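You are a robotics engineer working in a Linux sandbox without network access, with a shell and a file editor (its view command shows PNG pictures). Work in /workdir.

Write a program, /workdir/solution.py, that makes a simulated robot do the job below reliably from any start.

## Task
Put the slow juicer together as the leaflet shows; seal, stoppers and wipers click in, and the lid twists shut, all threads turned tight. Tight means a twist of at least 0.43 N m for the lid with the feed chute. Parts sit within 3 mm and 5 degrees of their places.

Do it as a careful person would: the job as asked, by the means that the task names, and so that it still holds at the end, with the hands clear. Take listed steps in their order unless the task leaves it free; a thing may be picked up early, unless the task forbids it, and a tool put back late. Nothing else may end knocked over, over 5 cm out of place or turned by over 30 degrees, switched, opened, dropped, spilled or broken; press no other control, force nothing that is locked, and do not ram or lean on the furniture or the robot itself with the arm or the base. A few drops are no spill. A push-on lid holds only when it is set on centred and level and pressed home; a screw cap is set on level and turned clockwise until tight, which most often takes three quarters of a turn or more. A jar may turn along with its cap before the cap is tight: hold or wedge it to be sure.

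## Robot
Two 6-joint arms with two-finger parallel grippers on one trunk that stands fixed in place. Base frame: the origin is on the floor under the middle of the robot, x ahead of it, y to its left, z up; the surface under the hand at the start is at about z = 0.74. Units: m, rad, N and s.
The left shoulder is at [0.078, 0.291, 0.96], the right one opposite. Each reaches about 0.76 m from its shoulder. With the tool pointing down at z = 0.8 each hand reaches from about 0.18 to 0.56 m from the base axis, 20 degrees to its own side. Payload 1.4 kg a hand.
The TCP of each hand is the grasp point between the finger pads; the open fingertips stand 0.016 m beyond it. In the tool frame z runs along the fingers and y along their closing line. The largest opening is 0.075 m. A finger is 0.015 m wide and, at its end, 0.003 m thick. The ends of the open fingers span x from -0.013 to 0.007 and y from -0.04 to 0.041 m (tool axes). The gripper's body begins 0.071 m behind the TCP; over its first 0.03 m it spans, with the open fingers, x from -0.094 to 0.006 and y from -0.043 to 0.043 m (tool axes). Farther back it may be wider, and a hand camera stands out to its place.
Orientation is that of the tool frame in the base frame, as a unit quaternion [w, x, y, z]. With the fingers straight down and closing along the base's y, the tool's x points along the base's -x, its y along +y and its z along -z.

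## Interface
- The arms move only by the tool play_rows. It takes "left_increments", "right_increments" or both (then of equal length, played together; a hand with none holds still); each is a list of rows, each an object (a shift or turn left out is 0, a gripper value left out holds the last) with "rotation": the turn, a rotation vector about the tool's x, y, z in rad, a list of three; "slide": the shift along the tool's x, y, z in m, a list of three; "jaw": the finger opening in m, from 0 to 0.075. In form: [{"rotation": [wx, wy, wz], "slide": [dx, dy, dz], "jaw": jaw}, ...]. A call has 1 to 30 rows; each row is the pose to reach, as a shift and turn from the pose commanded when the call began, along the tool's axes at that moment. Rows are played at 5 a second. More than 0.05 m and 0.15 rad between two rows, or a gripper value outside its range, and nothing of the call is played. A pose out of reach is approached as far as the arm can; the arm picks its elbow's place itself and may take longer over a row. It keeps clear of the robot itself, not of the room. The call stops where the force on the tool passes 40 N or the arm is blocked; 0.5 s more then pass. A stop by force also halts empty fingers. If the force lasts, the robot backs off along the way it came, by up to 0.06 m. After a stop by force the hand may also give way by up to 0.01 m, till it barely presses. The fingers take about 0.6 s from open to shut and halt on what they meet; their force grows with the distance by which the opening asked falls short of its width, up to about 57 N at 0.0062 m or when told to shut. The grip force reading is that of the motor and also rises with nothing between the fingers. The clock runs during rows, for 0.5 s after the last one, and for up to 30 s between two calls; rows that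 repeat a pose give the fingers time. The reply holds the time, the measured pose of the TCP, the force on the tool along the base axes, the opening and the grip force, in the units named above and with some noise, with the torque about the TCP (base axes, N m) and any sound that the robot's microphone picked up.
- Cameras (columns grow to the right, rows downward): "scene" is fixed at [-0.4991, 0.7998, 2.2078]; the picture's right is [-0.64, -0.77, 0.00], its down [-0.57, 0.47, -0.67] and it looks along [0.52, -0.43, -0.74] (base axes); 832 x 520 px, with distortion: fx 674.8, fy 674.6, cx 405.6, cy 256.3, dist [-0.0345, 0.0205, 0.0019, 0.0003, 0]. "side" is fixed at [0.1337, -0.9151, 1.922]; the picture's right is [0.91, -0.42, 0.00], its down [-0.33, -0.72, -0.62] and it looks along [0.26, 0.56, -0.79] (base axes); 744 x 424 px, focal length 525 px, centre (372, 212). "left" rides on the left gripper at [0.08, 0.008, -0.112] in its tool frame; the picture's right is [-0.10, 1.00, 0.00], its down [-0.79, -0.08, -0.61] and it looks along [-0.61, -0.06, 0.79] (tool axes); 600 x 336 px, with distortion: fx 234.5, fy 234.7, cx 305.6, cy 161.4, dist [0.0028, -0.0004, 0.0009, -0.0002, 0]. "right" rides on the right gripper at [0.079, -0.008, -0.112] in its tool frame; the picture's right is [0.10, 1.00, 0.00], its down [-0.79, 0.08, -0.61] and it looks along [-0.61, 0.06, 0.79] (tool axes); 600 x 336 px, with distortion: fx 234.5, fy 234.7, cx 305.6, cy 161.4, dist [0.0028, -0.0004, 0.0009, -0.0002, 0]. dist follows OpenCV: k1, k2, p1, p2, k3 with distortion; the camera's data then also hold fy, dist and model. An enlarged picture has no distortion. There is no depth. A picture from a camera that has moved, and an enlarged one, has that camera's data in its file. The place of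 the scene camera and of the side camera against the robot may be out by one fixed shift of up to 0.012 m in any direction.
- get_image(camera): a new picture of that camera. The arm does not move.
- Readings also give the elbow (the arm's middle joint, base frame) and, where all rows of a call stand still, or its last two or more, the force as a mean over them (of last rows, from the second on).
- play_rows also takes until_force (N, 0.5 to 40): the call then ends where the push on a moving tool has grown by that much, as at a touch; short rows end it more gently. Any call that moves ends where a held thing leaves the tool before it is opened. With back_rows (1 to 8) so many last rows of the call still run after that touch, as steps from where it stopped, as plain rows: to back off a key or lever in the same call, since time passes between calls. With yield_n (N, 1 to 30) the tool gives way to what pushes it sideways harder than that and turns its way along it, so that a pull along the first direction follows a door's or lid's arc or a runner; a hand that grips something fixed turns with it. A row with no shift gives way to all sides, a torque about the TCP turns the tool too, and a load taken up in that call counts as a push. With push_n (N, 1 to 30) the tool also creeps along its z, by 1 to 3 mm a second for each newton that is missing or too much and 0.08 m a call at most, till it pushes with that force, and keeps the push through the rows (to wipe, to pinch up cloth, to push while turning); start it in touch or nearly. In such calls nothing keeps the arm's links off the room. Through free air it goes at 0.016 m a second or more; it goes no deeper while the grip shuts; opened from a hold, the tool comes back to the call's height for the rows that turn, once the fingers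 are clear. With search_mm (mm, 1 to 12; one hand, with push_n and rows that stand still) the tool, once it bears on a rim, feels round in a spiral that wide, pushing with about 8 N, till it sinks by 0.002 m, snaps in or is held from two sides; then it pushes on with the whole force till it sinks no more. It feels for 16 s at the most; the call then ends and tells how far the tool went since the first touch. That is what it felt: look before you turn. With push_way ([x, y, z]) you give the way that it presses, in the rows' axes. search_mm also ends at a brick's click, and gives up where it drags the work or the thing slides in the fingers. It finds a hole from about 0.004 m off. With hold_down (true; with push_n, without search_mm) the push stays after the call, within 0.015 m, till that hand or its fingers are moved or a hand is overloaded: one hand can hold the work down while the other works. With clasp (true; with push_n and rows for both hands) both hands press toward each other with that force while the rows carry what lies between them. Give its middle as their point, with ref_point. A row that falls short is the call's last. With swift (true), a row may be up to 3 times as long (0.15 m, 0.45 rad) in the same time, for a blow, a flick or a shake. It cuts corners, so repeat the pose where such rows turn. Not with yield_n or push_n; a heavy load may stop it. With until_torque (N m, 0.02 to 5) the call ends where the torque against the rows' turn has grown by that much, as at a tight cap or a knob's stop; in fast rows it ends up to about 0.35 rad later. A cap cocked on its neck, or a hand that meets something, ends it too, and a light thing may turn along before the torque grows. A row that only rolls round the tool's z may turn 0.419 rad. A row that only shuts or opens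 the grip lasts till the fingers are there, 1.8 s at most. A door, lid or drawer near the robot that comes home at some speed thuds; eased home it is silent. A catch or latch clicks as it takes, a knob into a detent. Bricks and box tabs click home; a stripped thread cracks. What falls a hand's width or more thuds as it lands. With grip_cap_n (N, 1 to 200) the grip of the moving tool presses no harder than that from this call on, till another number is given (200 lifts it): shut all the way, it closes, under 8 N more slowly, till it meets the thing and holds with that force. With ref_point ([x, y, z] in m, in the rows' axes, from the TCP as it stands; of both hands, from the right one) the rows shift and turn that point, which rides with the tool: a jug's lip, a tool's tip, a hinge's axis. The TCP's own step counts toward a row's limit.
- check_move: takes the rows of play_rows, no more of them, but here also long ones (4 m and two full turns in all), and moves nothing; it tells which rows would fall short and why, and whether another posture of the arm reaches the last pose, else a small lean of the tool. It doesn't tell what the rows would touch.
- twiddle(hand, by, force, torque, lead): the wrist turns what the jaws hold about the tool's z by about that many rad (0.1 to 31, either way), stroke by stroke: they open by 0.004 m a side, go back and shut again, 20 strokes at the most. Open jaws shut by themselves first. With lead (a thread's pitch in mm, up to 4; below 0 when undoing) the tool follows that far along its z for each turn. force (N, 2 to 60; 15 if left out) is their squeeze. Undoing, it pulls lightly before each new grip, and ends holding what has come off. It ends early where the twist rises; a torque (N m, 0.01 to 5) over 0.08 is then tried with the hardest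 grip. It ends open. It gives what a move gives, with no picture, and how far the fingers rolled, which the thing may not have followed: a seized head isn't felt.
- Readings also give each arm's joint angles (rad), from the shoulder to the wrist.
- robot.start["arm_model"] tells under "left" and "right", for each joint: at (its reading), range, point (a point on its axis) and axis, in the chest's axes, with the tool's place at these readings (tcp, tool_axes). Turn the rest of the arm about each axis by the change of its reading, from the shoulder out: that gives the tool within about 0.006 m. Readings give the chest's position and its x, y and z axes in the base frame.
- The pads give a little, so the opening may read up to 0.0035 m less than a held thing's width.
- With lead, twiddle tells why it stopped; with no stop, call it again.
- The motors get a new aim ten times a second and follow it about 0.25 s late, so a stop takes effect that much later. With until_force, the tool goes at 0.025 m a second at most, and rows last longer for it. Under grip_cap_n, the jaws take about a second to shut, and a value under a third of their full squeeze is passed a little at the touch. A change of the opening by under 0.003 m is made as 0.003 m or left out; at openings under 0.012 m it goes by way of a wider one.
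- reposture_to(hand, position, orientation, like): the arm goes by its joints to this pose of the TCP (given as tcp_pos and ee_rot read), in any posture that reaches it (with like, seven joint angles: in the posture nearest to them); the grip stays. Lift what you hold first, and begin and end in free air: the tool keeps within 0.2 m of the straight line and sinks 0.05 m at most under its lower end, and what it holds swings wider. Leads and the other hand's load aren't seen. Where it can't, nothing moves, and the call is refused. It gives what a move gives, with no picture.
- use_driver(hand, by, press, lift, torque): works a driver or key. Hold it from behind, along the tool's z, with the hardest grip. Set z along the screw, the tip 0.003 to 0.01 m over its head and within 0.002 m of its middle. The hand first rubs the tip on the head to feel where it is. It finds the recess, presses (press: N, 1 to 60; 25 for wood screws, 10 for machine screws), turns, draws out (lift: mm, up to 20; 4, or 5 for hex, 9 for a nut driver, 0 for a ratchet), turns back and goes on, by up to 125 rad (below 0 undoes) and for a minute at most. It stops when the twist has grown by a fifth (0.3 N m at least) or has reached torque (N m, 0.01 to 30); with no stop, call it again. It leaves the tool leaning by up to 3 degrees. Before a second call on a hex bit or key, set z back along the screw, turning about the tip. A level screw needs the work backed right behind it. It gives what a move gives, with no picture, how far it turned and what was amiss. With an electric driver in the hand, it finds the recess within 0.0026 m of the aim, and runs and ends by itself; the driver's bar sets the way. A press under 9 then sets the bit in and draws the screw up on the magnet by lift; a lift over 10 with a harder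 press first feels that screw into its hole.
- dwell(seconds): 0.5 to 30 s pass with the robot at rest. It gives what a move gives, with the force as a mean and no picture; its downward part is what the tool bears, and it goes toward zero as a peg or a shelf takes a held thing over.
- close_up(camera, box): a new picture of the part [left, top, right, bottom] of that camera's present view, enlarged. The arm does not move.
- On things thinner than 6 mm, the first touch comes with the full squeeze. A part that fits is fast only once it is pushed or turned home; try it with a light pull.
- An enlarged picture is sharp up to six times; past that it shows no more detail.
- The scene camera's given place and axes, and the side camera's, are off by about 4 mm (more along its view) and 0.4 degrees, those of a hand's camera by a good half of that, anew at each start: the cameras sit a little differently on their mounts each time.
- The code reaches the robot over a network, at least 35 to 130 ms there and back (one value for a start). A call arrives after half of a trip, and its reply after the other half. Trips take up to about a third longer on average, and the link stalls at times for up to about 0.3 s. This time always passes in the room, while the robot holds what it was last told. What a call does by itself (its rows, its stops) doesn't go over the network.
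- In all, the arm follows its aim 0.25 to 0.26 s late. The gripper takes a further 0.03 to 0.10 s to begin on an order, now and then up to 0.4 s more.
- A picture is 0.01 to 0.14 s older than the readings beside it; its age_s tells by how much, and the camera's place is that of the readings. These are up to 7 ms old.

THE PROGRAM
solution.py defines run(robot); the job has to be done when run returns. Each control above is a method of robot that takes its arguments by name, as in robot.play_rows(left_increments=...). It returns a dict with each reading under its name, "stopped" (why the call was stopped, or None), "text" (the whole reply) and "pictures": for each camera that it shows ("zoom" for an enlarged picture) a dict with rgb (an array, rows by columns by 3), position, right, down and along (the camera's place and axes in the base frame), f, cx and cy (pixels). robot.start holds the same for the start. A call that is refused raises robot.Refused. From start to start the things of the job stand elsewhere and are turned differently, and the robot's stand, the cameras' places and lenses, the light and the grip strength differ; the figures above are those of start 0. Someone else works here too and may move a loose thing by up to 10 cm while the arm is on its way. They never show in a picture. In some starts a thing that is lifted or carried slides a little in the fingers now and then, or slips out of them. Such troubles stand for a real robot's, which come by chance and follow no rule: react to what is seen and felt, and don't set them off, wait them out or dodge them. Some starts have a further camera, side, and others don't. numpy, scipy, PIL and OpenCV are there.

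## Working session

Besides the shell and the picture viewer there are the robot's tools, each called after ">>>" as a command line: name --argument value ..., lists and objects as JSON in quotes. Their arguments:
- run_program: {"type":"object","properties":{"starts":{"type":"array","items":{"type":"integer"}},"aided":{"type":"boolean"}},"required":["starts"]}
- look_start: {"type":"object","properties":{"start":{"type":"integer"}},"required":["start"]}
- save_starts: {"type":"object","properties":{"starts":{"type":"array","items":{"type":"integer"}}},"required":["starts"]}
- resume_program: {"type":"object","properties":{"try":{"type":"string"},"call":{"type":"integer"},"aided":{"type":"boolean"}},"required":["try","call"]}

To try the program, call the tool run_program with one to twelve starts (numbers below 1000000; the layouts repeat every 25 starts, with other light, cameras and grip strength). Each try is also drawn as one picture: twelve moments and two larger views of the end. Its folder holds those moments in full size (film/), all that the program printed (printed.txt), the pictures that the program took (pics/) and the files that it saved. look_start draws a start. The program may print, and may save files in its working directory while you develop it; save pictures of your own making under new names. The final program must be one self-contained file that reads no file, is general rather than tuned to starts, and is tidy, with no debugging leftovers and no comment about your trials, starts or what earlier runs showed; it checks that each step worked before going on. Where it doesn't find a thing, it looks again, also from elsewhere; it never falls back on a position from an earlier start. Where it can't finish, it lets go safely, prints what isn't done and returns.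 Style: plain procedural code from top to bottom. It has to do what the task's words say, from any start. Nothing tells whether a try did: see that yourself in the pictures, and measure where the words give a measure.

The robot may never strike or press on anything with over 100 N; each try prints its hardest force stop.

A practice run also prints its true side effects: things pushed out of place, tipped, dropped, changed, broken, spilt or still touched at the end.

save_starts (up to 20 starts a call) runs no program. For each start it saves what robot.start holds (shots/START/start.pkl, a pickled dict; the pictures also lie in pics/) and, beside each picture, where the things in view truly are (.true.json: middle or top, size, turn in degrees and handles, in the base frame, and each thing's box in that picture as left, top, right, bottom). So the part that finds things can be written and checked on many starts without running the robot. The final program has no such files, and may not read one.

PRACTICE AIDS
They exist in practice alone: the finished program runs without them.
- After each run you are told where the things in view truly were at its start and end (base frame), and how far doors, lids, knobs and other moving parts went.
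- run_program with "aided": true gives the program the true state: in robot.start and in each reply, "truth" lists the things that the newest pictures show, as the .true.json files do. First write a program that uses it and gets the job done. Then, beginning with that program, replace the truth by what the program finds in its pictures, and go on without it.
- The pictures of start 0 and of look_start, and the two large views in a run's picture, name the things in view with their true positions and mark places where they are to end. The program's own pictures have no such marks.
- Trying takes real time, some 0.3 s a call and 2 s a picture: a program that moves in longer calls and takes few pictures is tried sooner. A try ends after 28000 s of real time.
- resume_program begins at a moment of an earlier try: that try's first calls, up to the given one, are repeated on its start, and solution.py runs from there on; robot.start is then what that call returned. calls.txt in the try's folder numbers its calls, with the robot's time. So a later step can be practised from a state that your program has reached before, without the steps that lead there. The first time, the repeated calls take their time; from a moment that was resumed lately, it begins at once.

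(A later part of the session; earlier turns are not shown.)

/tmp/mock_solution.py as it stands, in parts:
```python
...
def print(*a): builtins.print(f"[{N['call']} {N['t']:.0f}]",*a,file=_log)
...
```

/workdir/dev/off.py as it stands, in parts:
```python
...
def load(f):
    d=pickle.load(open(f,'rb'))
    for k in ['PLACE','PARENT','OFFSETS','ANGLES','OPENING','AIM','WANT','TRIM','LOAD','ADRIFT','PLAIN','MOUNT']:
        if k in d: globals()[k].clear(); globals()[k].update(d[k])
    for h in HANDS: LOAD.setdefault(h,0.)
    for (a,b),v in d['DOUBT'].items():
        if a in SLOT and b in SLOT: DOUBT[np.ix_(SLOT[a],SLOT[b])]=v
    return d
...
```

View /workdir/v/a.png

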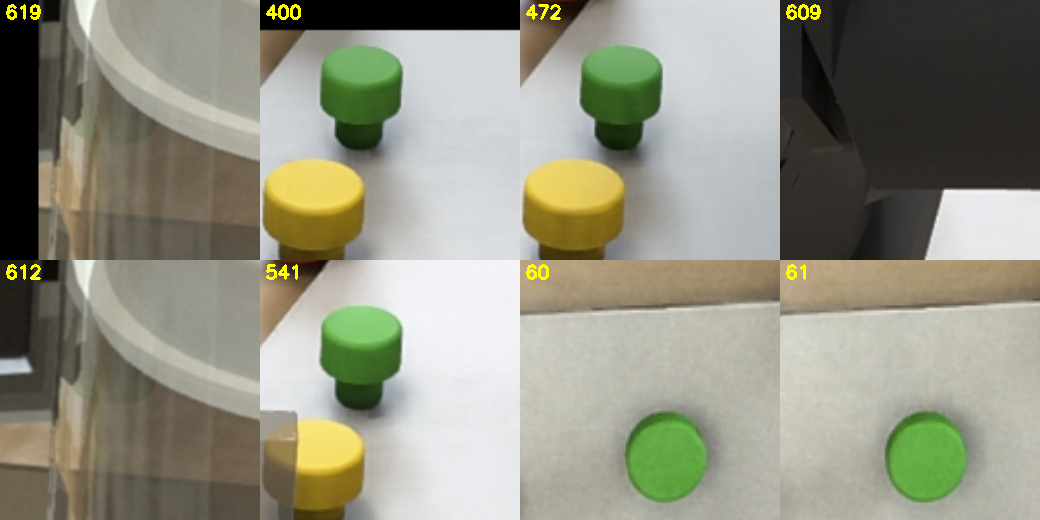

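```bash
cd /workdir && cat src/55_find*
```

```text
# ---------------------------------------------------------------- finding the parts

TOUR = [(0.30, 0.14, 1.05, -30, 20), (0.38, 0.17, 1.03, 25, 18), (0.48, 0.40, 1.02, 0, 30),
        (0.37, 0.49, 1.0, -35, 22), (0.27, 0.40, 1.07, 0, 22), (0.27, 0.36, 1.0, 0, 0)]

PATCH = 0.1
ORDER_OF_SEARCH = ('sieve', 'cup', 'strainer', 'funnel', 'auger', 'seal', 'juice stopper', 'pulp stopper',
                   'brush', 'wiper 1', 'wiper 2', 'frame', 'pusher', 'beaker', 'drum', 'lid')
LEAST_MERIT = 0.42
PASSES = ((0.0, 4, 0.55), (1.0, 4, 0.55), (0.2, 16, 0.48))   # of a search: leeway in colour, guesses, merit that spares it
MERIT = {}        # name -> how well the pictures bore the part out when it was found
FOUND_AT = {}     # name -> where a part was first taken up
DOUBTED = set()   # parts that have been sought anew during the present step
# name -> red less green and yellow less blue, in percent of the brightness, and the brightness against a mat's
TINTS = {name: np.array(tint) for names, tint in (
    (MATS, (0, 1, 0)), (['base'], (31, 17, -80)), (['brush'], (-20, -11, -35)), (['cup', 'funnel'], (0, 0, -110)),
    (['beaker'], (-2, -1, -9)), (['sieve', 'juice stopper'], (-19, 17, -40)), (['drum', 'lid'], (1, 2, -29)),
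    (['seal'], (21, 24, -33)), (['pulp stopper'], (4, 26, -15)), (['frame', 'pusher'], (-1, -2, -35)),
    (['wiper 1', 'wiper 2'], (-7, -14, -52)), (['strainer'], (0, 2, -84)), (['auger'], (10, 12, -92))) for name in names}


def painted(name):
    """Some points on the part of a thing's surface that has its colour."""
    points = PARTS[name]['skin']
    low, high = {'base': (0.03, 0.13), 'sieve': (0.022, 1), 'brush': (0, 0.088)}.get(name, (-1, 1))
    return DICE.permutation(points[(points[:, 2] > low) & (points[:, 2] < high)])[:30]


PAINTED = {name: painted(name) for name in PARTS}


def wide_shots(camera):
    """Enlarged pictures that together show what a camera sees of the table."""
    if camera in PARENT:
        width, height = PLAIN[camera]['size'] / 2
        return [enlarge(camera, [left, 0, left + width, height]) for left in (0, width / 2, width)]
    patch = np.array(list(itertools.product((-0.17, 0.17), (-0.23, 0.23), (0, 0.06))))
    return list(filter(None, (shoot(camera, patch + [x, y, TABLE], 0.02) for x in (0.35, 0.65) for y in (-0.43, 0, 0.43))))


def remembered(shots, view):
    """Pictures just taken by a hand's camera, tied to the place where it is now."""
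    PARENT[view], PLACE[view] = shots[0]['camera'], np.eye(4)
    forget(view)
    attach(view, None)
    return [dict(shot, camera=view) for shot in shots]


def tour(hand):
    """Pictures of the hand's side of the table from several places; later tours stop elsewhere than the first."""
    shots = []
    for view, stop in zip(VIEWS[hand], TOUR):
        goal = hovering(hand, *(stop + bool(MERIT) * DICE.uniform(-1, 1, 5) * [0.03, 0.04, 0.01, 20, 6]))
        if (slack(angles_for(hand, goal)) > 0.06 and clearance([goal], WIDEST, obstacles()) >= FAR
                and travel(hand, goal, needed=False)):
            call('dwell', seconds=0.5)
            shots += remembered(wide_shots(hand + ' camera'), view)
    return shots


def likeness(shot, name):
    """How much each pixel of the picture, at a third of its size, has the colour of a part."""
    if name not in shot['fields']:
        rgb = cv2.resize(shot['rgb'], None, fx=1 / 3, fy=1 / 3, interpolation=cv2.INTER_AREA).astype(np.float32) + 5
        (red, green, blue), total = rgb.transpose(2, 0, 1), rgb.sum(2)
        tint = 100 * np.dstack([(red - green) / total, ((red + green) / 2 - blue) / total,
                                np.log(total / np.percentile(total, 75))])
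        vivid = norm(TINTS[name][:2])
        miss = (tint - TINTS[name]) / [3 + 0.25 * vivid, 3 + 0.25 * vivid, 22 + vivid]
        shot['fields'][name] = np.float32(np.exp(-0.5 * norm(miss) ** 2) + 0.001)
    return shot['fields'][name]


def project_moved(shot, points, shifts):
    """The columns and rows of some points under each of many shifts."""
    camera = where(shot['camera'])
    x, y, z = (np.add.outer(np.float32(a), np.float32(b))
               for a, b in zip((shifts @ camera[:3, :3]).T, apply(inverse(camera), points).T))
    zoom = float(shot['f']) / np.maximum(z, 1e-3)
    return x * zoom + float(shot['centre'][0]), y * zoom + float(shot['centre'][1])


def tinted(shots, name, shifts):
    """For each shift of a part: how much of it has its colour in the pictures, and how many of them show it."""
    colour, weight = 0, 0
    for shot in shots:
        columns, rows = project_moved(shot, apply(where(name), PAINTED[name]), shifts)
        found = cv2.remap(likeness(shot, name), (columns - 1) / 3, (rows - 1) / 3, cv2.INTER_NEAREST)
        colour, weight = colour + found.mean(1), weight + (found > 0).mean(1)
    return colour / (weight + 0.3), weight


def best_shots(points, shots, count):
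    """The pictures that show some points best, one at most from each place."""
    offers = {}
    for shot in shots:
        pixels, depth = project(shot, points)
        inside = (depth > 0.05) & (np.abs(pixels - shot['size'] / 2) < shot['size'] / 2).all(1)
        if inside.mean() > 0.3:
            share = (~behind_robot(shot, points[inside])).sum() / len(points)
            worth = share * min(shot['f'] / depth[inside].mean(), 1500) ** 0.25
            if share > 0.3 and worth > offers.get(shot['camera'], [0])[0]:
                offers[shot['camera']] = worth, shot
    return [shot for _, shot in sorted(offers.values(), key=lambda offer: -offer[0])[:count]]


def square(half, step):
    side = np.arange(-round(half / step), round(half / step) + 1) * step
    return np.array([(x, y, 0) for x in side for y in side])


def patches_of(shots):
    """The middles of squares that cover the table, each with the pictures that show it best."""
    spots = [np.array([x, y, TABLE]) for x in np.arange(0.22, 0.85, PATCH) for y in np.arange(-0.65, 0.7, PATCH)]
    patches = [(spot, best_shots(spot + 0.03 * Z + square(PATCH / 2, PATCH / 4), shots, 5)) for spot in spots]
    return [patch for patch in patches if patch[1]]


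def vacant(name, points):
    """Which of the points on the table have room for a part, as far as the other parts go."""
    if name in MATS:
        return points[:, 1] * SIDE[name.split()[0]] > 0
    room = np.ones(len(points), bool)
    for part, m in obstacles([name, *MATS]):
        centre, half = apply(m, part['middle']), part['box'][1][:2].min() + PARTS[name]['box'][1].min()
        room &= (norm((points - centre)[:, :2]) > max(0.7 * half, 0.014)) | (centre[2] > MAT + 0.1)
    return room


def sweep(name, rotation, spot, half, shots, leeway):
    """Move a part, so turned, over a square of the table: the best score of its edges and colour, and its pose there."""
    step = np.clip(PARTS[name]['radius'] / 14, 3 * MM, 7 * MM)
    shifts = square(half, step)
    if name in SEATS:
        shifts[:, 2] = floor_under(spot + shifts) - floor_under(spot)
    put(name, resting(name, rotation, spot))
    edges = 0
    for shot in shots:
        points, _, normals = edge_points(shot, name, rough=True)
        at = project_moved(shot, apply(where(name), points), shifts)
        scores = agreement(shot, *at, normals, max(1, round(0.6 * step * scale_at(shot, name))))
        edges += (scores + cv2.dilate(scores.reshape(round(len(scores) ** 0.5), -1), None).ravel()) / 2
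    colour, weight = tinted(shots, name, shifts)
    scores = edges / (weight + 1) * (0.25 + np.maximum(colour, leeway)) * vacant(name, spot + shifts)
    return scores.max(), resting(name, rotation, spot + shifts[np.argmax(scores)])


def foremost(offers, count, share):
    """The offer with the best score, and some more that reach a share of it."""
    offers = sorted(offers, key=first, reverse=True)
    return offers[:1] + [offer for offer in offers[1:count] if offer[0] > share * offers[0][0]]


def guesses_for(name, rotations, patches, shots, leeway, breadth):
    """The few poses among these turns that suit the pictures best: each with its score and the pictures that show it.

    Leeway is how much of a part counts as having its colour in any case.
    """
    colours = []
    for spot, chosen in patches:
        put(name, resting(name, rotations[0], spot))
        shifts = square(PATCH / 2, 8 * MM)
        colours.append((np.maximum(tinted(chosen, name, shifts)[0], leeway) * vacant(name, spot + shifts)).max())
    some = rotations[::3 if len(rotations) > 9 else 1]
    rough = [(*max((sweep(name, rotation, spot, PATCH / 2, chosen, leeway) for rotation in some), key=first), chosen)
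             for (spot, chosen), colour in zip(patches, colours) if colour >= 0.4 * max(colours)]
    guesses = []
    for score, m, chosen in foremost(rough, breadth, 2.4 / breadth):
        chosen = best_shots(apply(m, PAINTED[name]), shots, 8) or chosen
        fine = [sweep(name, rotation, apply(m, pivot(name)), 0.015, chosen, leeway) for rotation in rotations]
        guesses += [(*guess, chosen) for k, guess in enumerate(fine)
                    if guess[0] >= max(fine[k - 1][0], fine[(k + 1) % len(fine)][0])]
    return foremost(guesses, breadth, 3 / breadth)


def slant_doubt(name, m):
    """How far, in degrees, a part at pose m may lean because its foot is on a mat's edge."""
    points = apply(m, PARTS[name]['skin'])
    foot = points[points[:, 2] < points[:, 2].min() + 3 * MM]
    on_edge = name in SEATS and np.ptp([floor_under(foot, margin) for margin in (-8 * MM, 8 * MM)]) > 0
    return 0.7 + on_edge * 0.6 * np.arctan2(MAT - TABLE, norm(np.ptp(foot, axis=0)) / 1.4) / DEG


def appraise(name, shots):
    """Fit a part from where it is taken to be. Gives the merit of its edges and colour, and the fit."""
    result, before = fit([(shots[k], name) for k in DICE.permutation(len(shots))]), PLACE[name]
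    put(name, result['where'][name])
    colour = tinted(shots, name, np.zeros((1, 3)))[0][0]
    PLACE[name] = before
    result['colour'] = colour  #DBG
    return np.average(result['support'], weights=result['count'] + 1) + 0.3 * colour - 2 * max(0.09 - colour, 0), result


def coincides(name, m):
    """Whether a part at pose m would be where another one is."""
    points = apply(m, PAINTED[name])
    return name in SEATS and any((gaps_to(part, at, points, 0 * points[:, 0]) < 3 * MM).mean() > 0.6
                                 for part, at in obstacles([name, 'base', *MATS]))


def try_pose(name, m, shots):
    """Fit a part from a guess. Gives its merit, the fit, and the prior that goes with it."""
    slant = slant_doubt(name, m) + 3 * (m[2, 2] < 0.9) if name in SEATS else 0.15 + 0.4 * (name == 'base')
    prior = m, (4, 4, 0.5 + 0.4 * slant) if name in SEATS else (10, 10, 0.7), (slant, slant, 6)
    assume(name, *prior)
    merit, result = appraise(name, shots)
    return merit - 0.4 * coincides(name, result['where'][name]), result, prior


def locate(name, patches, shots):
    """Seek a part on some patches of the table, and take it to be at the best find."""
    offers, may_lie = [], name in LIE_DOWN or name in FOUND_AT
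    for (leeway, breadth, enough), (rank, rotations) in itertools.product(PASSES, enumerate(rests(name))):
        if offers and max(map(first, offers)) > (0.9 if may_lie and not leeway else enough):
            break
        guesses = guesses_for(name, rotations, patches, shots, leeway, breadth)
        for _, m, chosen in guesses[:1] + guesses:
            merit, *found = try_pose(name, m, chosen)
            print('   guess', name, rank, round(merit, 2), round(found[0]['colour'], 2), middle(name), found[0]['support'])  #DBG
            offers.append((merit - 0.12 * (rank > 0 and not may_lie), *found, chosen))
    MERIT[name], result, prior, chosen = max(offers, key=first)
    m = result['where'][name]
    yaws = (0, 180, 180) if name in ('base', 'drum') or abs(m[2, 2]) < 0.9 else range(0, LOOKS.get(name, 0), 12)
    tries = [try_pose(name, turned(m, yaw * DEG * Z, apply(m, pivot(name))), chosen) for yaw in yaws]
    print('flip', name, MERIT[name], np.array([t[0] for t in tries]))  #DBG
    MERIT[name], result, prior = max(tries + [(MERIT[name], result, prior)], key=first)
    assume(name, *prior)
    if name in MATS:
        put(name, result['where'][name])
    elif MERIT[name] >= LEAST_MERIT:
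        take_over(result)
    print('located', name, round(MERIT[name], 2), round(result['colour'], 2), middle(name) / MM, 'tilt', round(angle_between(Z, where(name)[:3, 2]) / DEG), 'yaw', round(heading(where(name)[:3, 0]) / DEG))  #DBG


def locate_again(name, shots):
    """Seek a part anew, close to where it is taken to be."""
    spot = middle(name) * [1, 1, 0] + TABLE * Z
    chosen = best_shots(apply(where(name), PAINTED[name]), shots, 5)
    if chosen:
        locate(name, [(spot, chosen)], shots)


def find_base(shots):
    """Find the base, and by it the errors of the places from which the pictures were taken."""
    few = [shot for shot in shots if MERIT or shot['camera'] in (*fixed_cameras(), VIEWS['left'][0])]
    locate('base', patches_of(few), few)
    for camera in dict.fromkeys(shot['camera'] for shot in shots):
        measure([(shot, 'base') for shot in shots if shot['camera'] == camera])
    locate_again('base', shots)


def close_shots(name):
    """Pictures of a part from close by, from two sides."""
    hands = [hand for hand in sorted(HANDS, key=lambda hand: -SIDE[hand] * middle(name)[1]) if not held_by(hand)]
    hand, points, ray, shots = hands[0], apply(where(name), PAINTED[name]), None, []
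    for view in VIEWS[hand][len(TOUR):]:
        if aim_camera(hand, points, ray, distances=(0.2, 0.26, 0.32), skip=[name]):
            call('dwell', seconds=0.5)
            shot = shoot(hand + ' camera', points, 0.025)
            shots += remembered([shot], view) if shot else []
            ray = unit(where(hand + ' camera')[:3, 3] - middle(name))
    go_home(hand)
    return shots


def in_place(name, shots, share):
    """Whether the pictures, as far as they show its place, bear a part out by a share of its former merit."""
    chosen = best_shots(apply(where(name), PAINTED[name]), shots, 4)
    chosen = [shot for shot in chosen if len(edge_points(shot, name)[0]) > 25]
    if not chosen:
        return True
    kept = DOUBT.copy()
    loosen(name, (1, 1, 0.3), (0.3, 0.3, 1))
    merit, result = appraise(name, chosen)
    N['placed'] = N.get('placed', '') + f' {name[:6]}:{merit / MERIT[name]:.2f}' * int(merit < 0.85 * MERIT[name])  #DBG
    if merit > max(share * MERIT[name], LEAST_MERIT) and norm(result['where'][name][:3, 3] - where(name)[:3, 3]) > 2 * MM:
        take_over(result)
    else:
        DOUBT[:] = kept
    return merit > share * MERIT[name]


def check_table(hands, names=('base', *ORDER_OF_SEARCH)):
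    """See from where the hands are that none of the loose parts has been moved."""
    shots = [shot for camera in fixed_cameras() + [hand + ' camera' for hand in hands] for shot in wide_shots(camera)]
    moved = [name for name in names if name not in PARENT and name not in DOUBTED and not in_place(name, shots, 0.55)]
    print('table', N.pop('placed', ''))  #DBG
    DOUBTED.update(moved)
    if moved:
        raise Setback(f'the {moved[0]} is not where it was')


def survey():
    """Look the whole table over: check the loose parts that are known, and seek the others."""
    for hand in HANDS:
        travel(hand, resting_pose(hand, 0.35), needed=False)
    shots = [shot for camera in fixed_cameras() for shot in wide_shots(camera)]
    for hand in HANDS:
        shots += [] if held_by(hand) else tour(hand)
        go_home(hand)
    if MERIT.get('base', 0) < LEAST_MERIT or not in_place('base', shots, 0.75):
        find_base(shots)
        if MERIT['base'] < LEAST_MERIT:
            raise Setback('the base is not to be seen')
    sought = [name for name in MATS + ORDER_OF_SEARCH
              if name not in PLACE or not (name in PARENT or name in MATS or in_place(name, shots, 0.75))]
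    print('survey', N.pop('placed', ''), sought)  #DBG
    patches = patches_of(shots)
    for name in sought:
        lose(name)
    for name in sought:
        locate(name, patches, shots)
    for name in MATS:
        locate_again(name, shots)
    for name in sought:
        if name in SEATS and (MERIT[name] < 0.62 or where(name)[2, 2] < np.cos(4 * DEG) and name != 'brush'):
            locate_again(name, shots + close_shots(name))
    unseen = [name for name in sought if name in SEATS and MERIT[name] < LEAST_MERIT]
    for name in unseen:
        lose(name)
    if unseen:
        raise Setback(f'the {unseen[0]} is not to be seen')
```

```bash
cd /workdir && ls runs/046_start138 | head -30; sed -n 600,640p runs/046_start138/calls.txt | cut -c1-200; ls runs/046_start138/pics | grep png | sed -n '640,700p' | tr '\n' ' '
```

```text
calls.txt
fail1.pkl
fail2.pkl
fail3.pkl
fail4.pkl
fail5.pkl
fail6.pkl
fail7.pkl
film
film.png
log.txt
ov
pics
printed.txt
solution.py
views
600 573.2 s play_rows
601 575.0 s play_rows
602 577.8 s play_rows
603 579.4 s play_rows
604 579.5 s close_up
605 579.5 s close_up
606 580.2 s check_move
607 584.6 s play_rows
608 584.7 s check_move
609 588.9 s play_rows
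610 590.0 s dwell
611 590.6 s check_move
612 595.2 s play_rows
613 596.2 s play_rows
614 596.3 s close_up
615 596.4 s close_up
616 596.5 s close_up
617 596.6 s close_up
618 596.7 s close_up
619 596.8 s close_up
620 596.9 s close_up
621 597.0 s close_up
622 597.1 s close_up
623 597.2 s close_up
624 597.3 s close_up
625 597.4 s close_up
626 597.5 s close_up
627 597.5 s close_up
628 597.6 s close_up
629 598.7 s check_move
630 600.1 s play_rows
631 600.1 s close_up
632 601.6 s play_rows
633 603.0 s play_rows
634 603.1 s check_move
635 606.5 s play_rows
636 606.7 s check_move
637 610.0 s play_rows
638 610.1 s close_up
639 610.2 s close_up
640 610.3 s close_up
967_zoom.png 968_zoom.png 972_zoom.png 973_zoom.png 974_zoom.png 980_zoom.png 985_zoom.png 995_zoom.png 996_zoom.png 997_zoom.png 998_zoom.png 999_zoom.png 
```

```bash
cd /workdir && ls runs/046_start138/pics | grep png | sort -n | awk -F_ '$1>=520 && $1<=700' | tr '\n' ' '; cat dev/crop2.py; ls runs/046_start138/film
```

```text
520_zoom.png 524_zoom.png 525_zoom.png 526_zoom.png 527_zoom.png 528_zoom.png 529_zoom.png 530_zoom.png 531_zoom.png 532_zoom.png 533_zoom.png 534_zoom.png 535_zoom.png 536_zoom.png 537_zoom.png 538_zoom.png 539_zoom.png 540_zoom.png 541_zoom.png 543_zoom.png 545_zoom.png 551_zoom.png 560_zoom.png 561_zoom.png 562_zoom.png 563_zoom.png 564_zoom.png 565_zoom.png 566_zoom.png 567_zoom.png 568_zoom.png 569_zoom.png 570_zoom.png 571_zoom.png 572_zoom.png 573_zoom.png 574_zoom.png 577_zoom.png 579_zoom.png 583_zoom.png 591_zoom.png 592_zoom.png 593_zoom.png 594_zoom.png 595_zoom.png 596_zoom.png 597_zoom.png 598_zoom.png 599_zoom.png 600_zoom.png 601_zoom.png 602_zoom.png 603_zoom.png 604_zoom.png 605_zoom.png 606_zoom.png 607_zoom.png 608_zoom.png 609_zoom.png 611_zoom.png 612_zoom.png 618_zoom.png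 619_zoom.png 633_zoom.png 634_zoom.png 644_zoom.png 645_zoom.png 654_zoom.png 655_zoom.png 656_zoom.png 657_zoom.png 658_zoom.png 659_zoom.png 660_zoom.png 661_zoom.png 662_zoom.png 663_zoom.png 664_zoom.png 665_zoom.png 666_zoom.png 667_zoom.png 668_zoom.png 671_zoom.png 679_zoom.png 680_zoom.png 681_zoom.png 682_zoom.png 683_zoom.png 684_zoom.png 685_zoom.png 686_zoom.png 687_zoom.png 688_zoom.png 689_zoom.png 690_zoom.png 694_zoom.png 695_zoom.png 696_zoom.png 700_zoom.png """python3 dev/crop2.py run x y half from to count: best crops round a table point from pictures numbered from..to"""
import sys,glob,json,cv2,numpy as np
sys.path.insert(0,'/workdir'); from mont import mont
run,x,y,half=sys.argv[1],*map(float,sys.argv[2:5]); a,b,cnt=map(int,sys.argv[5:8]); P=np.array([x,y,0.76]); out=[]
for f in glob.glob(f'/workdir/runs/{run}/pics/*.json'):
    n=int(f.split('/')[-1].split('_')[0])
    if not a<=n<=b: continue
    j=json.load(open(f)); d=P-j['position']; z=d@j['along']
    if z<0.05: continue
    u,v=j['cx']+j['f']*(d@j['right'])/z,j['cy']+j['f']*(d@j['down'])/z; im=cv2.imread(f[:-4]+'png'); h,w=im.shape[:2]; m=min(u,v,w-u,h-v)/j['f']*z
    if m>0.015: out.append((j['f']/z,n,im,u,v))
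ims=[]
for s,n,im,u,v in sorted(out,key=lambda o:-o[0])[:cnt]:
    k=130/(half*s); o=cv2.warpAffine(im,np.array([[k,0,130-k*u],[0,k,130-k*v]]),(260,260)); cv2.putText(o,str(n),(5,18),0,0.6,(0,255,255),2); ims.append(o)
mont(ims,4,'/workdir/v/a.png')
00_0s.png
01_43s.png
02_95s.png
03_143s.png
04_206s.png
05_294s.png
06_371s.png
07_514s.png
08_703s.png
09_921s.png
10_1024s.png
11_1149s.png
```

```bash
cd /workdir && python3 dev/crop2.py 046_start138 0.31 0.37 0.07 654 690 12; python3 - <<'E'
import json
for n in (660,662,668,671):
    j=json.load(open(f'/workdir/runs/046_start138/pics/{n}_zoom.json')); print(n,{k:j[k] for k in j if k in('position','along','f','age_s')})
E
grep -n "stopper" runs/046_start138/printed.txt | head -20
```

```text
660 {'position': [0.6594, -0.8382, 1.5316], 'along': [-0.2464, 0.6435, -0.7247], 'f': 916.5, 'age_s': 0.031}
662 {'position': [0.6594, -0.8382, 1.5316], 'along': [-0.2464, 0.6435, -0.7247], 'f': 1574.4, 'age_s': 0.04}
668 {'position': [0.3061, 0.2934, 0.9776], 'along': [-0.1276, 0.7856, -0.6055], 'f': 463.4, 'age_s': 0.042}
671 {'position': [0.3073, 0.2943, 0.9214], 'along': [-0.1239, 0.7875, -0.6038], 'f': 1122.0, 'age_s': 0.031}
1:[631] setback: the juice stopper is not where it was
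2:[736] setback: the hands cannot get at the juice stopper
3:[841] setback: the hands cannot get at the juice stopper
4:[940] setback: the hands cannot get at the juice stopper
5:[1044] setback: the hands cannot get at the juice stopper
6:[1148] setback: the hands cannot get at the juice stopper
7:[1240] setback: the hands cannot get at the juice stopper
8:GAVE UP ('juice stopper', 'pulp stopper')
```

View /workdir/v/a.png

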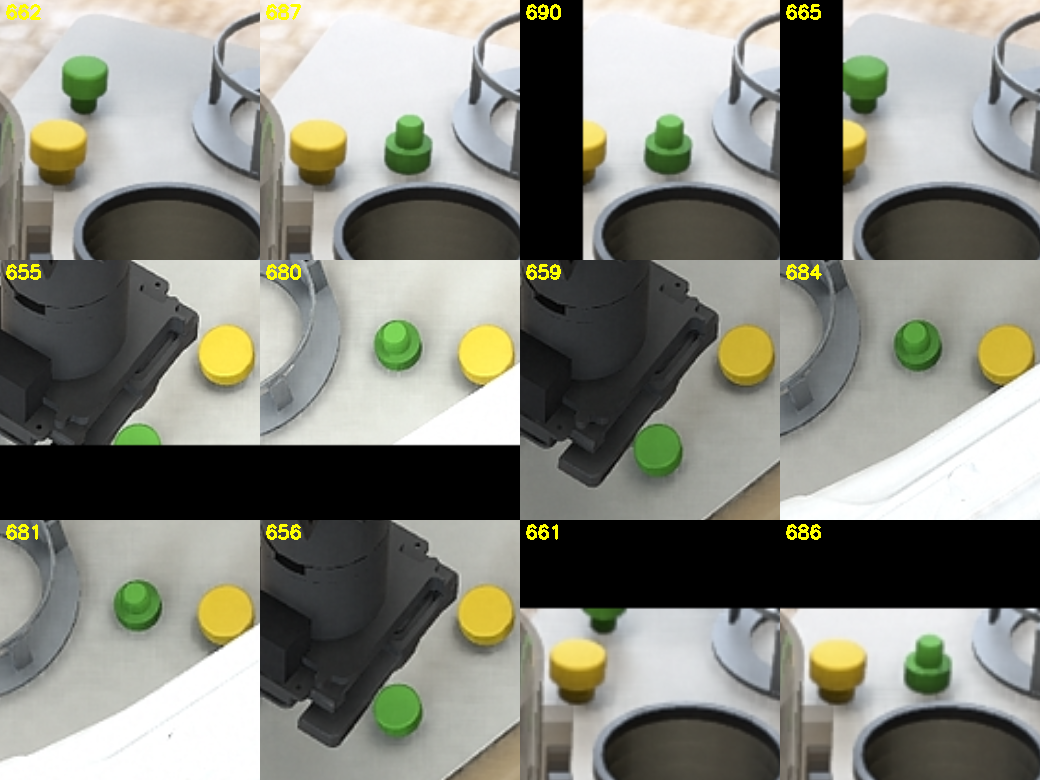

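```bash
cd /workdir && cat src/30_state* src/40_plan*
```

```text
# ---------------------------------------------------------------- where things are, and how sure that is

PLACE = {}    # name -> pose, in the frame of its parent
PARENT = {}   # name -> what it rides on; absent for what stands in the room
ARMS = {hand + ' arm': hand for hand in HANDS}
VIEWS = {hand: [f'{hand} view {k}' for k in range(8)] for hand in HANDS}   # where a hand's camera has been
SIZES = dict.fromkeys([*PARTS, 'scene', 'side', *HANDS, 'left camera', 'right camera', *VIEWS['left'], *VIEWS['right']], 6)
SIZES |= dict.fromkeys(ARMS, 11)
SLOT = {name: np.arange(end - size, end) for (name, size), end in zip(SIZES.items(), np.cumsum(list(SIZES.values())))}
DOUBT = np.zeros((sum(SIZES.values()),) * 2)   # the joint covariance of all poses, each along its own axes
OFFSETS = {hand: np.zeros(11) for hand in HANDS}   # errors of the six joints, and of the arm's place and lean
ANGLES = {}


def chain(name):
    return [name] + (chain(PARENT[name]) if name in PARENT else [])


def where(name):
    return where(PARENT[name]) @ PLACE[name] if name in PARENT else PLACE[name]


def put(name, m):
    PLACE[name] = inverse(where(PARENT[name])) @ m if name in PARENT else m


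def pivot(name):
    return PARTS[name]['middle'] if name in PARTS else np.zeros(3)


def middle(name):
    return apply(where(name), pivot(name))


def sag(q):
    """How far the arm's weight bends each joint beyond its reading."""
    pitch, none = q[..., 1:4].sum(-1), 0 * q[..., 0]
    return DEG * np.stack([none, 0.2 * np.sin(q[..., 1]), none, 0.55 * np.sin(pitch),
                           0.47 * np.cos(pitch) * np.sin(q[..., 4]), none], -1)


def footing(hand, offsets):
    return shifted(turned(np.eye(4), [*offsets[9:], 0], shoulder(hand)), offsets[6:9])


def arm_pose(hand, q, error=0.0):
    offsets = OFFSETS[hand] + error
    return footing(hand, offsets) @ links(hand, q + offsets[:6] + sag(q))[-1]


def tool_at(hand, q):
    """Where the hand truly is at these readings."""
    return arm_pose(hand, q) @ PLACE[hand]


def angles_for(hand, tools):
    """The readings at which the hand truly has a pose, or each of a stack of them."""
    q = joints(hand, inverse(footing(hand, OFFSETS[hand])) @ tools @ inverse(PLACE[hand])) - OFFSETS[hand][:6]
    return q - sag(q)


def freedoms(name):
    """How a thing's errors shift and turn it along its own axes."""
    if name not in ARMS:
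        return np.eye(6)
    hand = ARMS[name]
    both = np.kron(np.eye(2), PLACE[name][:3, :3].T)
    leans = np.c_[np.cross([X, Y], PLACE[name][:3, 3] - shoulder(hand)), [X, Y]].T
    return both @ np.c_[jacobian(hand, ANGLES[hand] + OFFSETS[hand][:6]), np.eye(6, 3), leans]


def nudged(name, m, error):
    if name in ARMS:
        return arm_pose(ARMS[name], ANGLES[ARMS[name]], error)
    r = turn(error[3:])
    return m @ pose(r, error[:3] + pivot(name) - r @ pivot(name))


def spread(shift, angle, axes=np.eye(3)):
    """A covariance from a shift in mm and an angle in degrees (one or three each, along the given axes)."""
    both = np.kron(np.eye(2), axes)
    return both @ np.diag(np.r_[np.ones(3) * shift * MM, np.ones(3) * angle * DEG] ** 2) @ both.T


def loosen(name, shift, angle, frame=None):
    """Grow a thing's uncertainty, along the axes of the room or of a frame."""
    axes = where(name)[:3, :3].T @ (np.eye(3) if frame is None else frame[:3, :3])
    DOUBT[np.ix_(SLOT[name], SLOT[name])] += spread(shift, angle, axes)


def forget(name, keep=0.0):
    DOUBT[SLOT[name]] *= keep
    DOUBT[:, SLOT[name]] *= keep


def assume(name, m, shift, angle, frame=None):
    """Take a thing to be at pose m, whatever was known of it."""
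    put(name, m)
    forget(name)
    loosen(name, shift, angle, frame)


def lose(name):
    """Give up what is known of a part's place."""
    PARENT.pop(name, None)
    PLACE.pop(name, None)


def slopes_of(nodes, name, base, points, pulls):
    """How far the errors of the nodes move points of one thing along pulls, as seen from another."""
    columns = []
    for node in nodes:
        axes = where(node)[:3, :3]
        sign = (node in chain(name)) - (base is not None and node in chain(base))
        columns.append(sign * np.c_[pulls @ axes, np.cross(points - middle(node), pulls) @ axes] @ freedoms(node))
    return np.hstack(columns)


def slots(nodes):
    return np.concatenate([SLOT[node] for node in nodes])


def nodes_of(*names):
    return list(dict.fromkeys(node for name in names if name for node in chain(name)))


def attach(name, parent):
    """Let a thing ride on another, or on none, from where it is now."""
    nodes = nodes_of(name, parent)
    m, centre = where(name), middle(name)
    axes = m[:3, :3].T
    moves = slopes_of(nodes, name, parent, np.tile(centre, (3, 1)), axes)
    turns = slopes_of(nodes, name, parent, centre + axes[[1, 2, 0]], axes[[2, 0, 1]]) - moves[[2, 0, 1]]
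    change = np.eye(len(DOUBT))
    change[np.ix_(SLOT[name], slots(nodes))] = np.vstack([moves, turns])
    DOUBT[:] = change @ DOUBT @ change.T
    PARENT.pop(name, None)
    if parent:
        PARENT[name] = parent
    put(name, m)


def doubt_of(name, base, directions, point=None):
    """The covariance of a thing's place along some directions, as seen from another thing."""
    nodes = nodes_of(name, base)
    at = middle(name) if point is None else point
    slopes = slopes_of(nodes, name, base, np.tile(at, (len(directions), 1)), np.array(directions))
    return slopes @ DOUBT[np.ix_(slots(nodes), slots(nodes))] @ slopes.T


def track(hand, q):
    """Follow an arm's reading. What its model leaves unexplained fades as it moves."""
    arm = hand + ' arm'
    old, new = PLACE.get(arm, np.eye(4)), arm_pose(hand, q)
    way = norm(new[:3, 3] - old[:3, 3]) + 0.15 * norm(turn_of(new @ inverse(old)))
    ANGLES[hand], PLACE[arm] = q, new
    keep = np.exp(-way / 0.25)
    PLACE[hand] = between(np.eye(4), PLACE[hand], keep)
    forget(hand, keep)
    fresh = np.sqrt(1 - keep ** 2)
    loosen(hand, 1.0 * fresh, 0.35 * fresh)


def accept(nodes, normal, right):
    """Take over a measurement, given as normal equations: it also corrects all that is tied to the nodes."""
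    chosen = slots(nodes)
    gain = DOUBT[:, chosen] @ np.linalg.inv(np.eye(len(chosen)) + normal @ DOUBT[np.ix_(chosen, chosen)])
    errors = gain @ right
    DOUBT[:] -= gain @ normal @ DOUBT[chosen]
    DOUBT[:] = (DOUBT + DOUBT.T) / 2
    for name in PLACE:
        PLACE[name] = nudged(name, PLACE[name], errors[SLOT[name]])
    for arm, hand in ARMS.items():
        OFFSETS[hand] += errors[SLOT[arm]]

# ---------------------------------------------------------------- room to move, and ways to hold a part

# name -> what it goes on, its place there, and at what heights above that (mm) its way in begins,
# becomes narrow, and the part can be let go
SEATS = {
    'brush': ('base', (76, -52, 10), 30, 30, 0),
    'cup': ('base', (128, 0, 10), 4, 3.5, 0.5),
    'beaker': ('base', (-128, 0, 10), 4, 3.5, 0.5),
    'sieve': ('beaker', (0, 0, 75), 20, 8, 6),
    'drum': ('base', (0, 0, 140), 34, 13.7, 0),
    'seal': ('drum', (0, 0, 0.2), 76, 15, 4),
    'juice stopper': ('drum', (-96, 0, 34), 36, 12, 4),
    'pulp stopper': ('drum', (96, 0, 34), 36, 12, 4),
    'frame': ('drum', (0, 0, 15), 61, 61, 14),
    'wiper 1': ('frame', (53.2, 0, 5), 56, 37.4, 16),
    'wiper 2': ('frame', (-53.2, 0, 5), 56, 37.4, 16),
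    'strainer': ('drum', (0, 0, 15), 61, 8, 3),
    'auger': ('drum', (0, 0, 25), 51, 9, 0),
    'lid': ('drum', (0, 0, 64), 12, 12, 6),
    'funnel': ('lid', (0, 0, 63), 12, 12, 0),
    'pusher': ('funnel', (0, 0, -46.8), 83, 61.8, 0),
}
HEADINGS = np.arange(0, 360, 10)
ACROSS = [angle for angle in HEADINGS if abs(wrap(angle, 180)) <= 30]
# name -> faces to pinch: radius and height of their top edge, thickness, slope, depth of the grip, headings
PINCHES = {
    'brush': [(0, top, 11.8, 0, 16, np.roll(HEADINGS, -9)) for top in (60, 106)],
    'cup': [(36.6, 105, 2.5, 0, 20, HEADINGS)],
    'beaker': [(36.6, 95, 2.5, 0, 20, HEADINGS)],
    'sieve': [(36, 28.8, 10, 0, 10, HEADINGS)],
    'drum': [(62, 76, 4, 0, 22, HEADINGS)],
    'seal': [(0, 25, 42, 0, 8.5, HEADINGS)],
    'juice stopper': [(0, 25.7, 25, 0, 12, HEADINGS), (7.5, 12.85, 25.7, 90, 7, HEADINGS)],
    'pulp stopper': [(0, 25.7, 29.6, 0, 12, HEADINGS), (9.7, 12.85, 25.7, 90, 8, HEADINGS)],
    'frame': [(49.4, 45, 2.5, 0, 9, [a for a in HEADINGS if 40 <= a % 180 <= 140])],
    'wiper 1': [(0, 54, 4.4, 0, 14, (0, 180)), (0, 54, 11.6, 0, 14, (90, 270))],
    'strainer': [(45.4, 58, 4, 0, 9, HEADINGS)],
    'auger': [(0, 50, 15.6, 0, 14, HEADINGS)],
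    'lid': [(0, 75, 44.8, 0, 35, HEADINGS)],
    'funnel': [(44.7, 36, 2.7, 41, 17, HEADINGS)],
    'pusher': [(0, 98, 27.8, 0, 14, HEADINGS)],
    'base': [(59.8, 150, 4.4, 3, 8.5, HEADINGS)],
}
PINCHES['wiper 2'] = PINCHES['wiper 1']
# slender parts -> how far the fingertips may pass their axis when they lie flat
SLENDER = {'brush': 4 * MM, 'wiper 1': 1.3 * MM, 'wiper 2': 1.3 * MM}
# after how many degrees a part looks as in the leaflet again (all others are round), and after how many it fits again
LOOKS = {'brush': 360, 'drum': 360, 'frame': 180, 'wiper 1': 180, 'wiper 2': 180}
FITS = LOOKS | {'brush': 10}
LIE_DOWN = ('seal', 'juice stopper', 'pulp stopper', 'pusher')
FAR = 0.02
SPARE = 5 * MM
TRIED = []   # the grips of the present step: part, hand and tool pose
HAND_BALLS = np.array([(-44, 0, -170, 50), (-44, 0, -125, 50), (-44, 0, -85, 50), (40, 0, -125, 25), (85, 0, -120, 32)]) * MM


def thin_out(points, spacing):
    return points[np.unique((points / spacing).round(), axis=0, return_index=True)[1]]


def hand_cloud():
    """Points on the hand: place, the share of the opening that moves them, and the room that they want."""
    rows = []
    for side, part in FINGERS.items():
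        points = np.vstack([skin(s, 2.5 * MM) for s in part['solids']])
        for chosen, spacing, room in ((points[:, 2] > -0.015, 4, 0), (points[:, 2] <= -0.015, 10, 2)):
            rows += [(*p, side / 2, room * MM) for p in thin_out(points[chosen], spacing * MM)]
    rows += [(*p, 0, 7 * MM) for part in (PALM, LENS) for p in thin_out(part['skin'], 0.022)]
    return np.array(rows)


CLOUD = hand_cloud()
TIPS = np.array([(x, 0, 13.8) for x in (-5.8, 6.3)]) * MM


def hand_points(opening):
    return CLOUD[:, :3] + np.outer(CLOUD[:, 3] * opening, Y)


def make_grips(name, pinches):
    """The ways to hold a part, by kind and heading: tool poses in its frame, each kind's thickness, tilt and cost."""
    around = np.array([standing(None, angle * DEG) for angle in HEADINGS])
    found = []
    for radius, top, width, slope, depth, headings in pinches:
        pad = np.array([(x, 0, z) for z in np.arange(13.8, -40 if radius else 1, -1.5)
                        for x in np.arange(6.2, -18.7 + 0.93 * z if radius else -6, -1.5)]) * MM
        for tilt, flip in itertools.product(np.arange(-80, 81, 5) * DEG, (0, np.pi) if radius else (0,)):
            leaning = turn(-tilt * Y) @ np.diag([-1.0, 1, -1])
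            face = pad @ leaning.T
            low = face[:, 2].min() + depth * MM
            middles = [face[face[:, 2] < low, 0].mean()]
            if name in SLENDER and abs(tilt) > 0.6 and width > 10:
                middles.append(np.sign(tilt) * ((np.sign(tilt) * face[:, 0]).max() - SLENDER[name]))
            for extra, x in enumerate(middles):
                tools = (around @ pose(turn(slope * DEG * Y), [radius * MM, 0, top * MM])
                         @ standing(None, np.pi / 2 + flip) @ pose(leaning, [-x, 0, -low]))
                points = apply(tools[HEADINGS == headings[0]][0], hand_points((width + 5) * MM))
                if (distance(PARTS[name], points) > CLOUD[:, 4] - 0.5 * MM).all():
                    found.append((tools, np.isin(HEADINGS, headings), width * MM, tilt, 0.15 * tilt ** 2 + 1.5 * extra))
    return dict(zip(('tool', 'valid', 'width', 'tilt', 'cost'), map(np.array, zip(*found))))


GRIPS = {name: make_grips(name, pinches) for name, pinches in PINCHES.items()}
TOUCHES = {name: make_grips(name, [(0, top, opening, 0, 0.1, headings)]) for name, top, opening, headings in (
    ('seal', 25, 24, HEADINGS), ('juice stopper', 25.7, 0, HEADINGS), ('pulp stopper', 25.7, 0, HEADINGS),
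    ('wiper 1', 54, 0, ACROSS), ('wiper 2', 54, 0, ACROSS))}


def gaps_to(part, m, points, room):
    """The gaps between points that want some room and a part at pose m, up to FAR."""
    p = apply(inverse(m), points)
    near = np.flatnonzero((np.abs(p - part['box'][0]) < part['box'][1] + FAR).all(1))
    gaps = np.full(len(points), FAR)
    gaps[near] = np.minimum(FAR, distance(part, p[near]) - room[near])
    return gaps


def held_by(hand):
    return next((name for name in PARTS if PARENT.get(name) == hand), None)


def other(hand):
    return HANDS[hand == 'left']


def obstacles(skip=()):
    """The parts that no hand holds, each with its pose; those to skip are left out with all that sits on them."""
    return [(PARTS[name], where(name)) for name in PLACE if name in PARTS and {*skip, *ARMS}.isdisjoint(chain(name))]


def whole_arm(hand, q):
    tool = tool_at(hand, q)
    return hand_solids(tool, OPENING[hand]) + [(LENS, tool)] + arm_solids(hand, q)


def arm_balls(hand, q):
    """Balls that wrap an arm from its elbow to its wrist: their middles and radii."""
    frames = links(hand, np.asarray(q))
    forearm = np.linspace(frames[2][..., :3, 3], frames[3][..., :3, 3], 6, axis=-2)
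    return np.concatenate([forearm, carried(frames[3], [(-0.06, 0, 0.07), WRIST])], -2), np.r_[[0.055] * 6, 0.05, 0.045]


def balls(hand, q, laden=True):
    """The same, together with those round the hand and its load."""
    load, (centres, radii) = laden and held_by(hand), arm_balls(hand, q)
    on_tool = [*HAND_BALLS, (0, 0, 0, 0.015 + OPENING[hand] / 2), (-0.02, 0, -0.04, 0.035 + 0.4 * OPENING[hand])]
    on_tool = np.array(on_tool + ([(*apply(PLACE[load], pivot(load)), PARTS[load]['radius'])] if load else []))
    return np.concatenate([centres, carried(links(hand, np.asarray(q))[-1], on_tool[:, :3])], -2), np.r_[radii, on_tool[:, 3]]


def apart(left, right):
    """The gap between the two arms at their readings; stacks of them are broadcast."""
    (a, own), (b, others) = balls('left', left), balls('right', right)
    return (norm(a[..., None, :] - b[..., None, :, :]) - own[:, None] - others).min((-2, -1))


def gap_to_other(hand, way, others):
    """The gap between the two arms at each of one arm's readings, with the other at any of its own."""
    return apart(*[np.array(way)[:, None], np.array(others)][::SIDE[hand]]).min(1)


def gaps_of(poses, points, room, things):
    """The least gap, at each of the poses, between points that ride on it and the things."""
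    points = carried(poses, points).reshape(-1, 3)
    room = np.tile(room, len(poses))
    centre, half = (points.max(0) + points.min(0)) / 2, np.ptp(points, axis=0) / 2
    gaps = np.minimum(FAR, points[:, 2] - room - TABLE)
    for part, m in things:
        if (np.abs(apply(m, part['middle']) - centre) < half + part['radius'] + FAR).all():
            gaps = np.minimum(gaps, gaps_to(part, m, points, room + 5 * MM * (part is TRUNK)))
    return gaps.reshape(len(poses), -1).min(1)


def clearance(tools, opening, things, load=None):
    """The least gap, at each pose, between the hand with its load and the things, the mats and the trunk."""
    points, room = hand_points(opening), CLOUD[:, 4]
    if load:
        more = apply(PLACE[load], thin_out(PARTS[load]['skin'], 0.01))
        points, room = np.vstack([points, more]), np.r_[room, np.zeros(len(more))]
    return gaps_of(np.array(tools), points, room, things + [(TRUNK, np.eye(4))])


def trunk_room(hand, q):
    """By how much the gap between an arm and the trunk is wider than the robot wants it."""
    centres, radii = balls(hand, q, laden=False)
    return (distance(TRUNK, centres.reshape(-1, 3)).reshape(centres.shape[:-1]) - radii).min(-1) - 0.01


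def arm_room(hand, way, things):
    """The least gap, at each reading, between the arm from its elbow to its wrist and the things or the trunk."""
    centres, radii = arm_balls(hand, way)
    gaps = [(distance(part, apply(inverse(m), centres.reshape(-1, 3))).reshape(len(way), -1) - radii).min(1)
            for part, m in things if apply(m, part['middle'])[2] + part['radius'] > centres[..., 2].min() - 0.08]
    return np.min(gaps + [trunk_room(hand, way)], 0)


def way_out(tools):
    """The direction in which open fingers leave a part: as nearly upward as their faces allow."""
    across = tools[..., :3, 1]
    return unit(Z - across * across[..., 2:])


def along(tools, direction, lengths):
    out = np.repeat(tools[..., None, :, :], len(lengths), -3)
    out[..., :3, 3] += np.asarray(direction)[..., None, :] * np.array(lengths)[:, None]
    return out


def effort(hand, ways, least=0.09):
    """How awkward each row of tool poses is for the arm; infinite where one is out of reach."""
    q = angles_for(hand, ways)
    margin = slack(q).min(-1)
    strain = 0.05 / np.maximum(margin, least)
    return np.where(margin > least, strain + 3 * strain ** 2 + 0.25 * (q[..., 4] ** 2).max(-1), np.inf)


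def least_gap(name):
    """The room that the fingers need at a part; at a slender one they may graze what it lies on."""
    return -0.5 * MM if name in SLENDER else 0.7 * MM


def grip_costs(name, m, rise):
    """The cost, for each hand, of each grip on a part at pose m that is to be lifted by rise."""
    grips = GRIPS[name]
    tools = m @ grips['tool']
    usable = grips['valid'] & (np.abs(tools[..., 2, 1]) < (0.75 if name == 'funnel' else 0.45))
    usable &= (tools[..., 2, 2] < 0) & (carried(tools, TIPS)[..., 2].min(-1) > floor_under(m[:3, 3]) + least_gap(name))
    tools = tools[usable]
    ways = np.concatenate([along(tools, way_out(tools), [0, 0.05]), along(tools, Z, [rise])], -3)
    costs = np.full((2, *usable.shape), np.inf)
    costs[:, usable] = [effort(hand, ways) + 0.3 * np.arccos(-tools[:, 2, 2].clip(-1, 1)) ** 2
                        + 3 * max(-SIDE[hand] * m[1, 3] - 0.1, 0) for hand in HANDS]
    return costs


def tried_before(name, hand, tools):
    """How much each tool pose resembles the grips on a part that the present step has tried already."""
    likenesses = [1 - norm(norm((tools - tool)[..., :3, :] * [1, 1, 1, 30])) for *who, tool in TRIED if who == [name, hand]]
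    return np.clip(likenesses + [0 * tools[..., 0, 0]], 0, 1).sum(0)


def crowding(hand, tool, opening, things, least=0.7 * MM):
    """What the lack of room for the open hand costs."""
    gap = min(clearance(along(tool, way_out(tool), [0, 0.012, 0.03, 0.05]), opening, things).min(),
              arm_room(hand, [angles_for(hand, tool)], things)[0] - 3 * MM)
    return 2 * MM / max(gap, 0.5 * MM) - 2 * MM / FAR if gap > least else np.inf


def seat_of(name):
    parent, at, *_ = SEATS[name]
    return where(parent) @ pose(None, np.array(at) * MM)


def way_in(name):
    return np.array(SEATS[name][2:]) * MM


def rest_tilts(name):
    """The tilts at which a part can rest on a level top."""
    points = PARTS[name]['skin']
    side = np.c_[norm(points[:, :2]), points[:, 2] - points[:, 2].mean()]
    profile = np.vstack([side, side * [-1, 1]])
    hull = ConvexHull(profile)
    tilts = [np.arctan2(nr, -nz) for (nr, nz, _), ends in zip(hull.equations, hull.simplices)
             if nr > -1e-6 and np.prod(profile[ends] @ [nz, -nr]) < -MM ** 2]
    return sorted(np.abs(tilts))


def rests(name):
    """The ways in which a part can rest on the table, the usual one first: for each, its turns about the upright."""
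    if name in MATS:
        return [[turn(angle * DEG * Z) for angle in range(-16, 17, 4)]]
    if name == 'base':
        return [[turn(angle * DEG * Z) for angle in range(0, 360, 6)]]
    if name == 'brush':
        tilts = [turn(90 * DEG * Y) @ turn(roll * DEG * Z) for roll in (180, 90, -90, 0)]
    else:
        tilts = [turn(tilt * Y) for tilt in ((0, np.pi / 2) if 'wiper' in name else rest_tilts(name))]
    period = 360 if name == 'auger' else LOOKS.get(name, 1)
    return [[turn(angle * DEG * Z) @ tilt for angle in range(0, period if abs(tilt[2, 2]) > 0.99 else 360, 15)]
            for tilt in tilts]


def floor_under(points, margin=0.0):
    """The height of the table, a mat or the base's plate under each point, with these made wider by a margin."""
    floor = np.full(points.shape[:-1], TABLE)
    for name in (*MATS, 'base'):
        if name in PLACE:
            over = (np.abs(apply(inverse(where(name)), points)[..., :2]) < PARTS[name]['box'][1][:2] + margin).all(-1)
            floor = np.where(over, MAT if name in MATS else where(name)[2, 3] + 9 * MM, floor)
    return floor


def resting(name, rotation, point):
    """The pose in which a part, so turned, rests with its middle over a point; the brush may lie on its rests."""
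    m = pose(rotation, point - rotation @ pivot(name))
    points = apply(m, PARTS[name]['skin'])
    floor = floor_under(points) if name in SEATS else TABLE
    if name == 'brush' and 'right mat' in PLACE:
        stands = apply(where('right mat'), np.c_[STANDS['right mat'], [0, 0]] * MM)
        floor += 7 * MM * (norm((points[:, None] - stands)[..., :2]).min(0) < 0.01).all()
    return shifted(m, (floor - points[:, 2]).max() * Z)


def free_places(name, count):
    """Poses in which a part can be put down on or between the mats, clear of their edges and of all else."""
    points, things = thin_out(PARTS[name]['skin'], 0.012), obstacles([name, *MATS])
    may_lie = name in LIE_DOWN or where(name)[2, 2] < 0.7
    tilts = [turns[0] for turns in rests(name)[:None if may_lie else 1] if turns[0][2, 2] > -0.7]
    found = []
    for _ in range(20 * count):
        spot = [apply(where(mat), DICE.uniform(-1, 1, 3) * [0.17, 0.14, 0]) for mat in MATS]
        rotation = turn(DICE.uniform(0, 2 * np.pi) * Z) @ DICE.choice(tilts)
        m = resting(name, rotation, spot[0] + (spot[1] - spot[0]) * DICE.choice([0, 1, DICE.random()]))
        foot = apply(m, points[(points @ rotation[2]) < (points @ rotation[2]).min() + 0.009])
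        if np.ptp([floor_under(foot, margin) for margin in (-0.015, 0.015)]) == 0 and all(
                gaps_to(part, at, apply(m, points), 0 * points[:, 0]).min() >= FAR for part, at in things):
            found.append(m)
        if len(found) == count:
            break
    return found


def cheapest_move(name, symmetry, places=()):
    """The first move of the cheapest chain that brings a part to its seat, by way of any of the places.

    Gives the chain's cost, the hand, the kind and heading of its grip, the part's next pose, and
    whether that is its seat.
    """
    grips, things = GRIPS[name], obstacles([name])
    top, _, low = way_in(name)
    poses = [where(name), shifted(seat_of(name), low * Z), *places]
    costs = np.array([grip_costs(name, m, top + 0.012 - low if k == 1 else 0.045) for k, m in enumerate(poses)])
    costs[0] += [tried_before(name, hand, poses[0] @ grips['tool']) for hand in HANDS]
    costs = costs.reshape(*costs.shape[:3], -1, symmetry.get(name, 10) // 10)
    alike, checked = costs.min(3), set()
    while True:
        to_go, levels = np.where(np.arange(len(poses)) == 1, 0, np.inf), []
        for _ in range(3 if places else 1):
            setting = alike + to_go[:, None, None, None]
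            moves = alike + setting.min(0) + grips['cost'][:, None] + 1
            levels.append((setting, moves))
            to_go = np.where(np.arange(len(poses)) == 1, 0, moves.min((1, 2, 3)))
        if np.isinf(to_go[0]):
            return np.inf, None
        at, holds = 0, []
        for setting, moves in levels[::-1]:
            if at != 1:
                hand, kind, k = np.unravel_index(np.argmin(moves[at]), moves.shape[1:])
                at, here = np.argmin(setting[:, hand, kind, k]), at
                holds += [(place, hand, kind, np.argmin(costs[place, hand, kind, :, k]), k) for place in (here, at)]
        tools = [grips['tool'][kind].reshape(*costs.shape[3:], 4, 4)[j, k] for _, _, kind, j, k in holds]
        if checked.issuperset(holds):
            (_, hand, kind, _, _), place = holds[0], holds[1][0]
            return to_go[0], dict(hand=HANDS[hand], grip=tools[0], width=grips['width'][kind], seat=place == 1,
                                  goal=poses[place] @ tools[1] @ inverse(tools[0]))
        for hold, tool in zip(holds, tools):
            place, hand, kind, *_ = hold
            if hold not in checked:
                opening = grips['width'][kind] + 2 * (2 * MM if place == 1 else SPARE)
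                costs[hold] += crowding(HANDS[hand], poses[place] @ tool, opening, things, least_gap(name))
                alike[place] = costs[place].min(2)
                checked.add(hold)


def next_move(name):
    cost, move = cheapest_move(name, LOOKS)
    print('direct', name, cost)  #DBG
    if cost > 3.5:
        cost, move = cheapest_move(name, FITS, free_places(name, 200))
        print('via', name, cost, move and move['seat'])  #DBG
    return move
```

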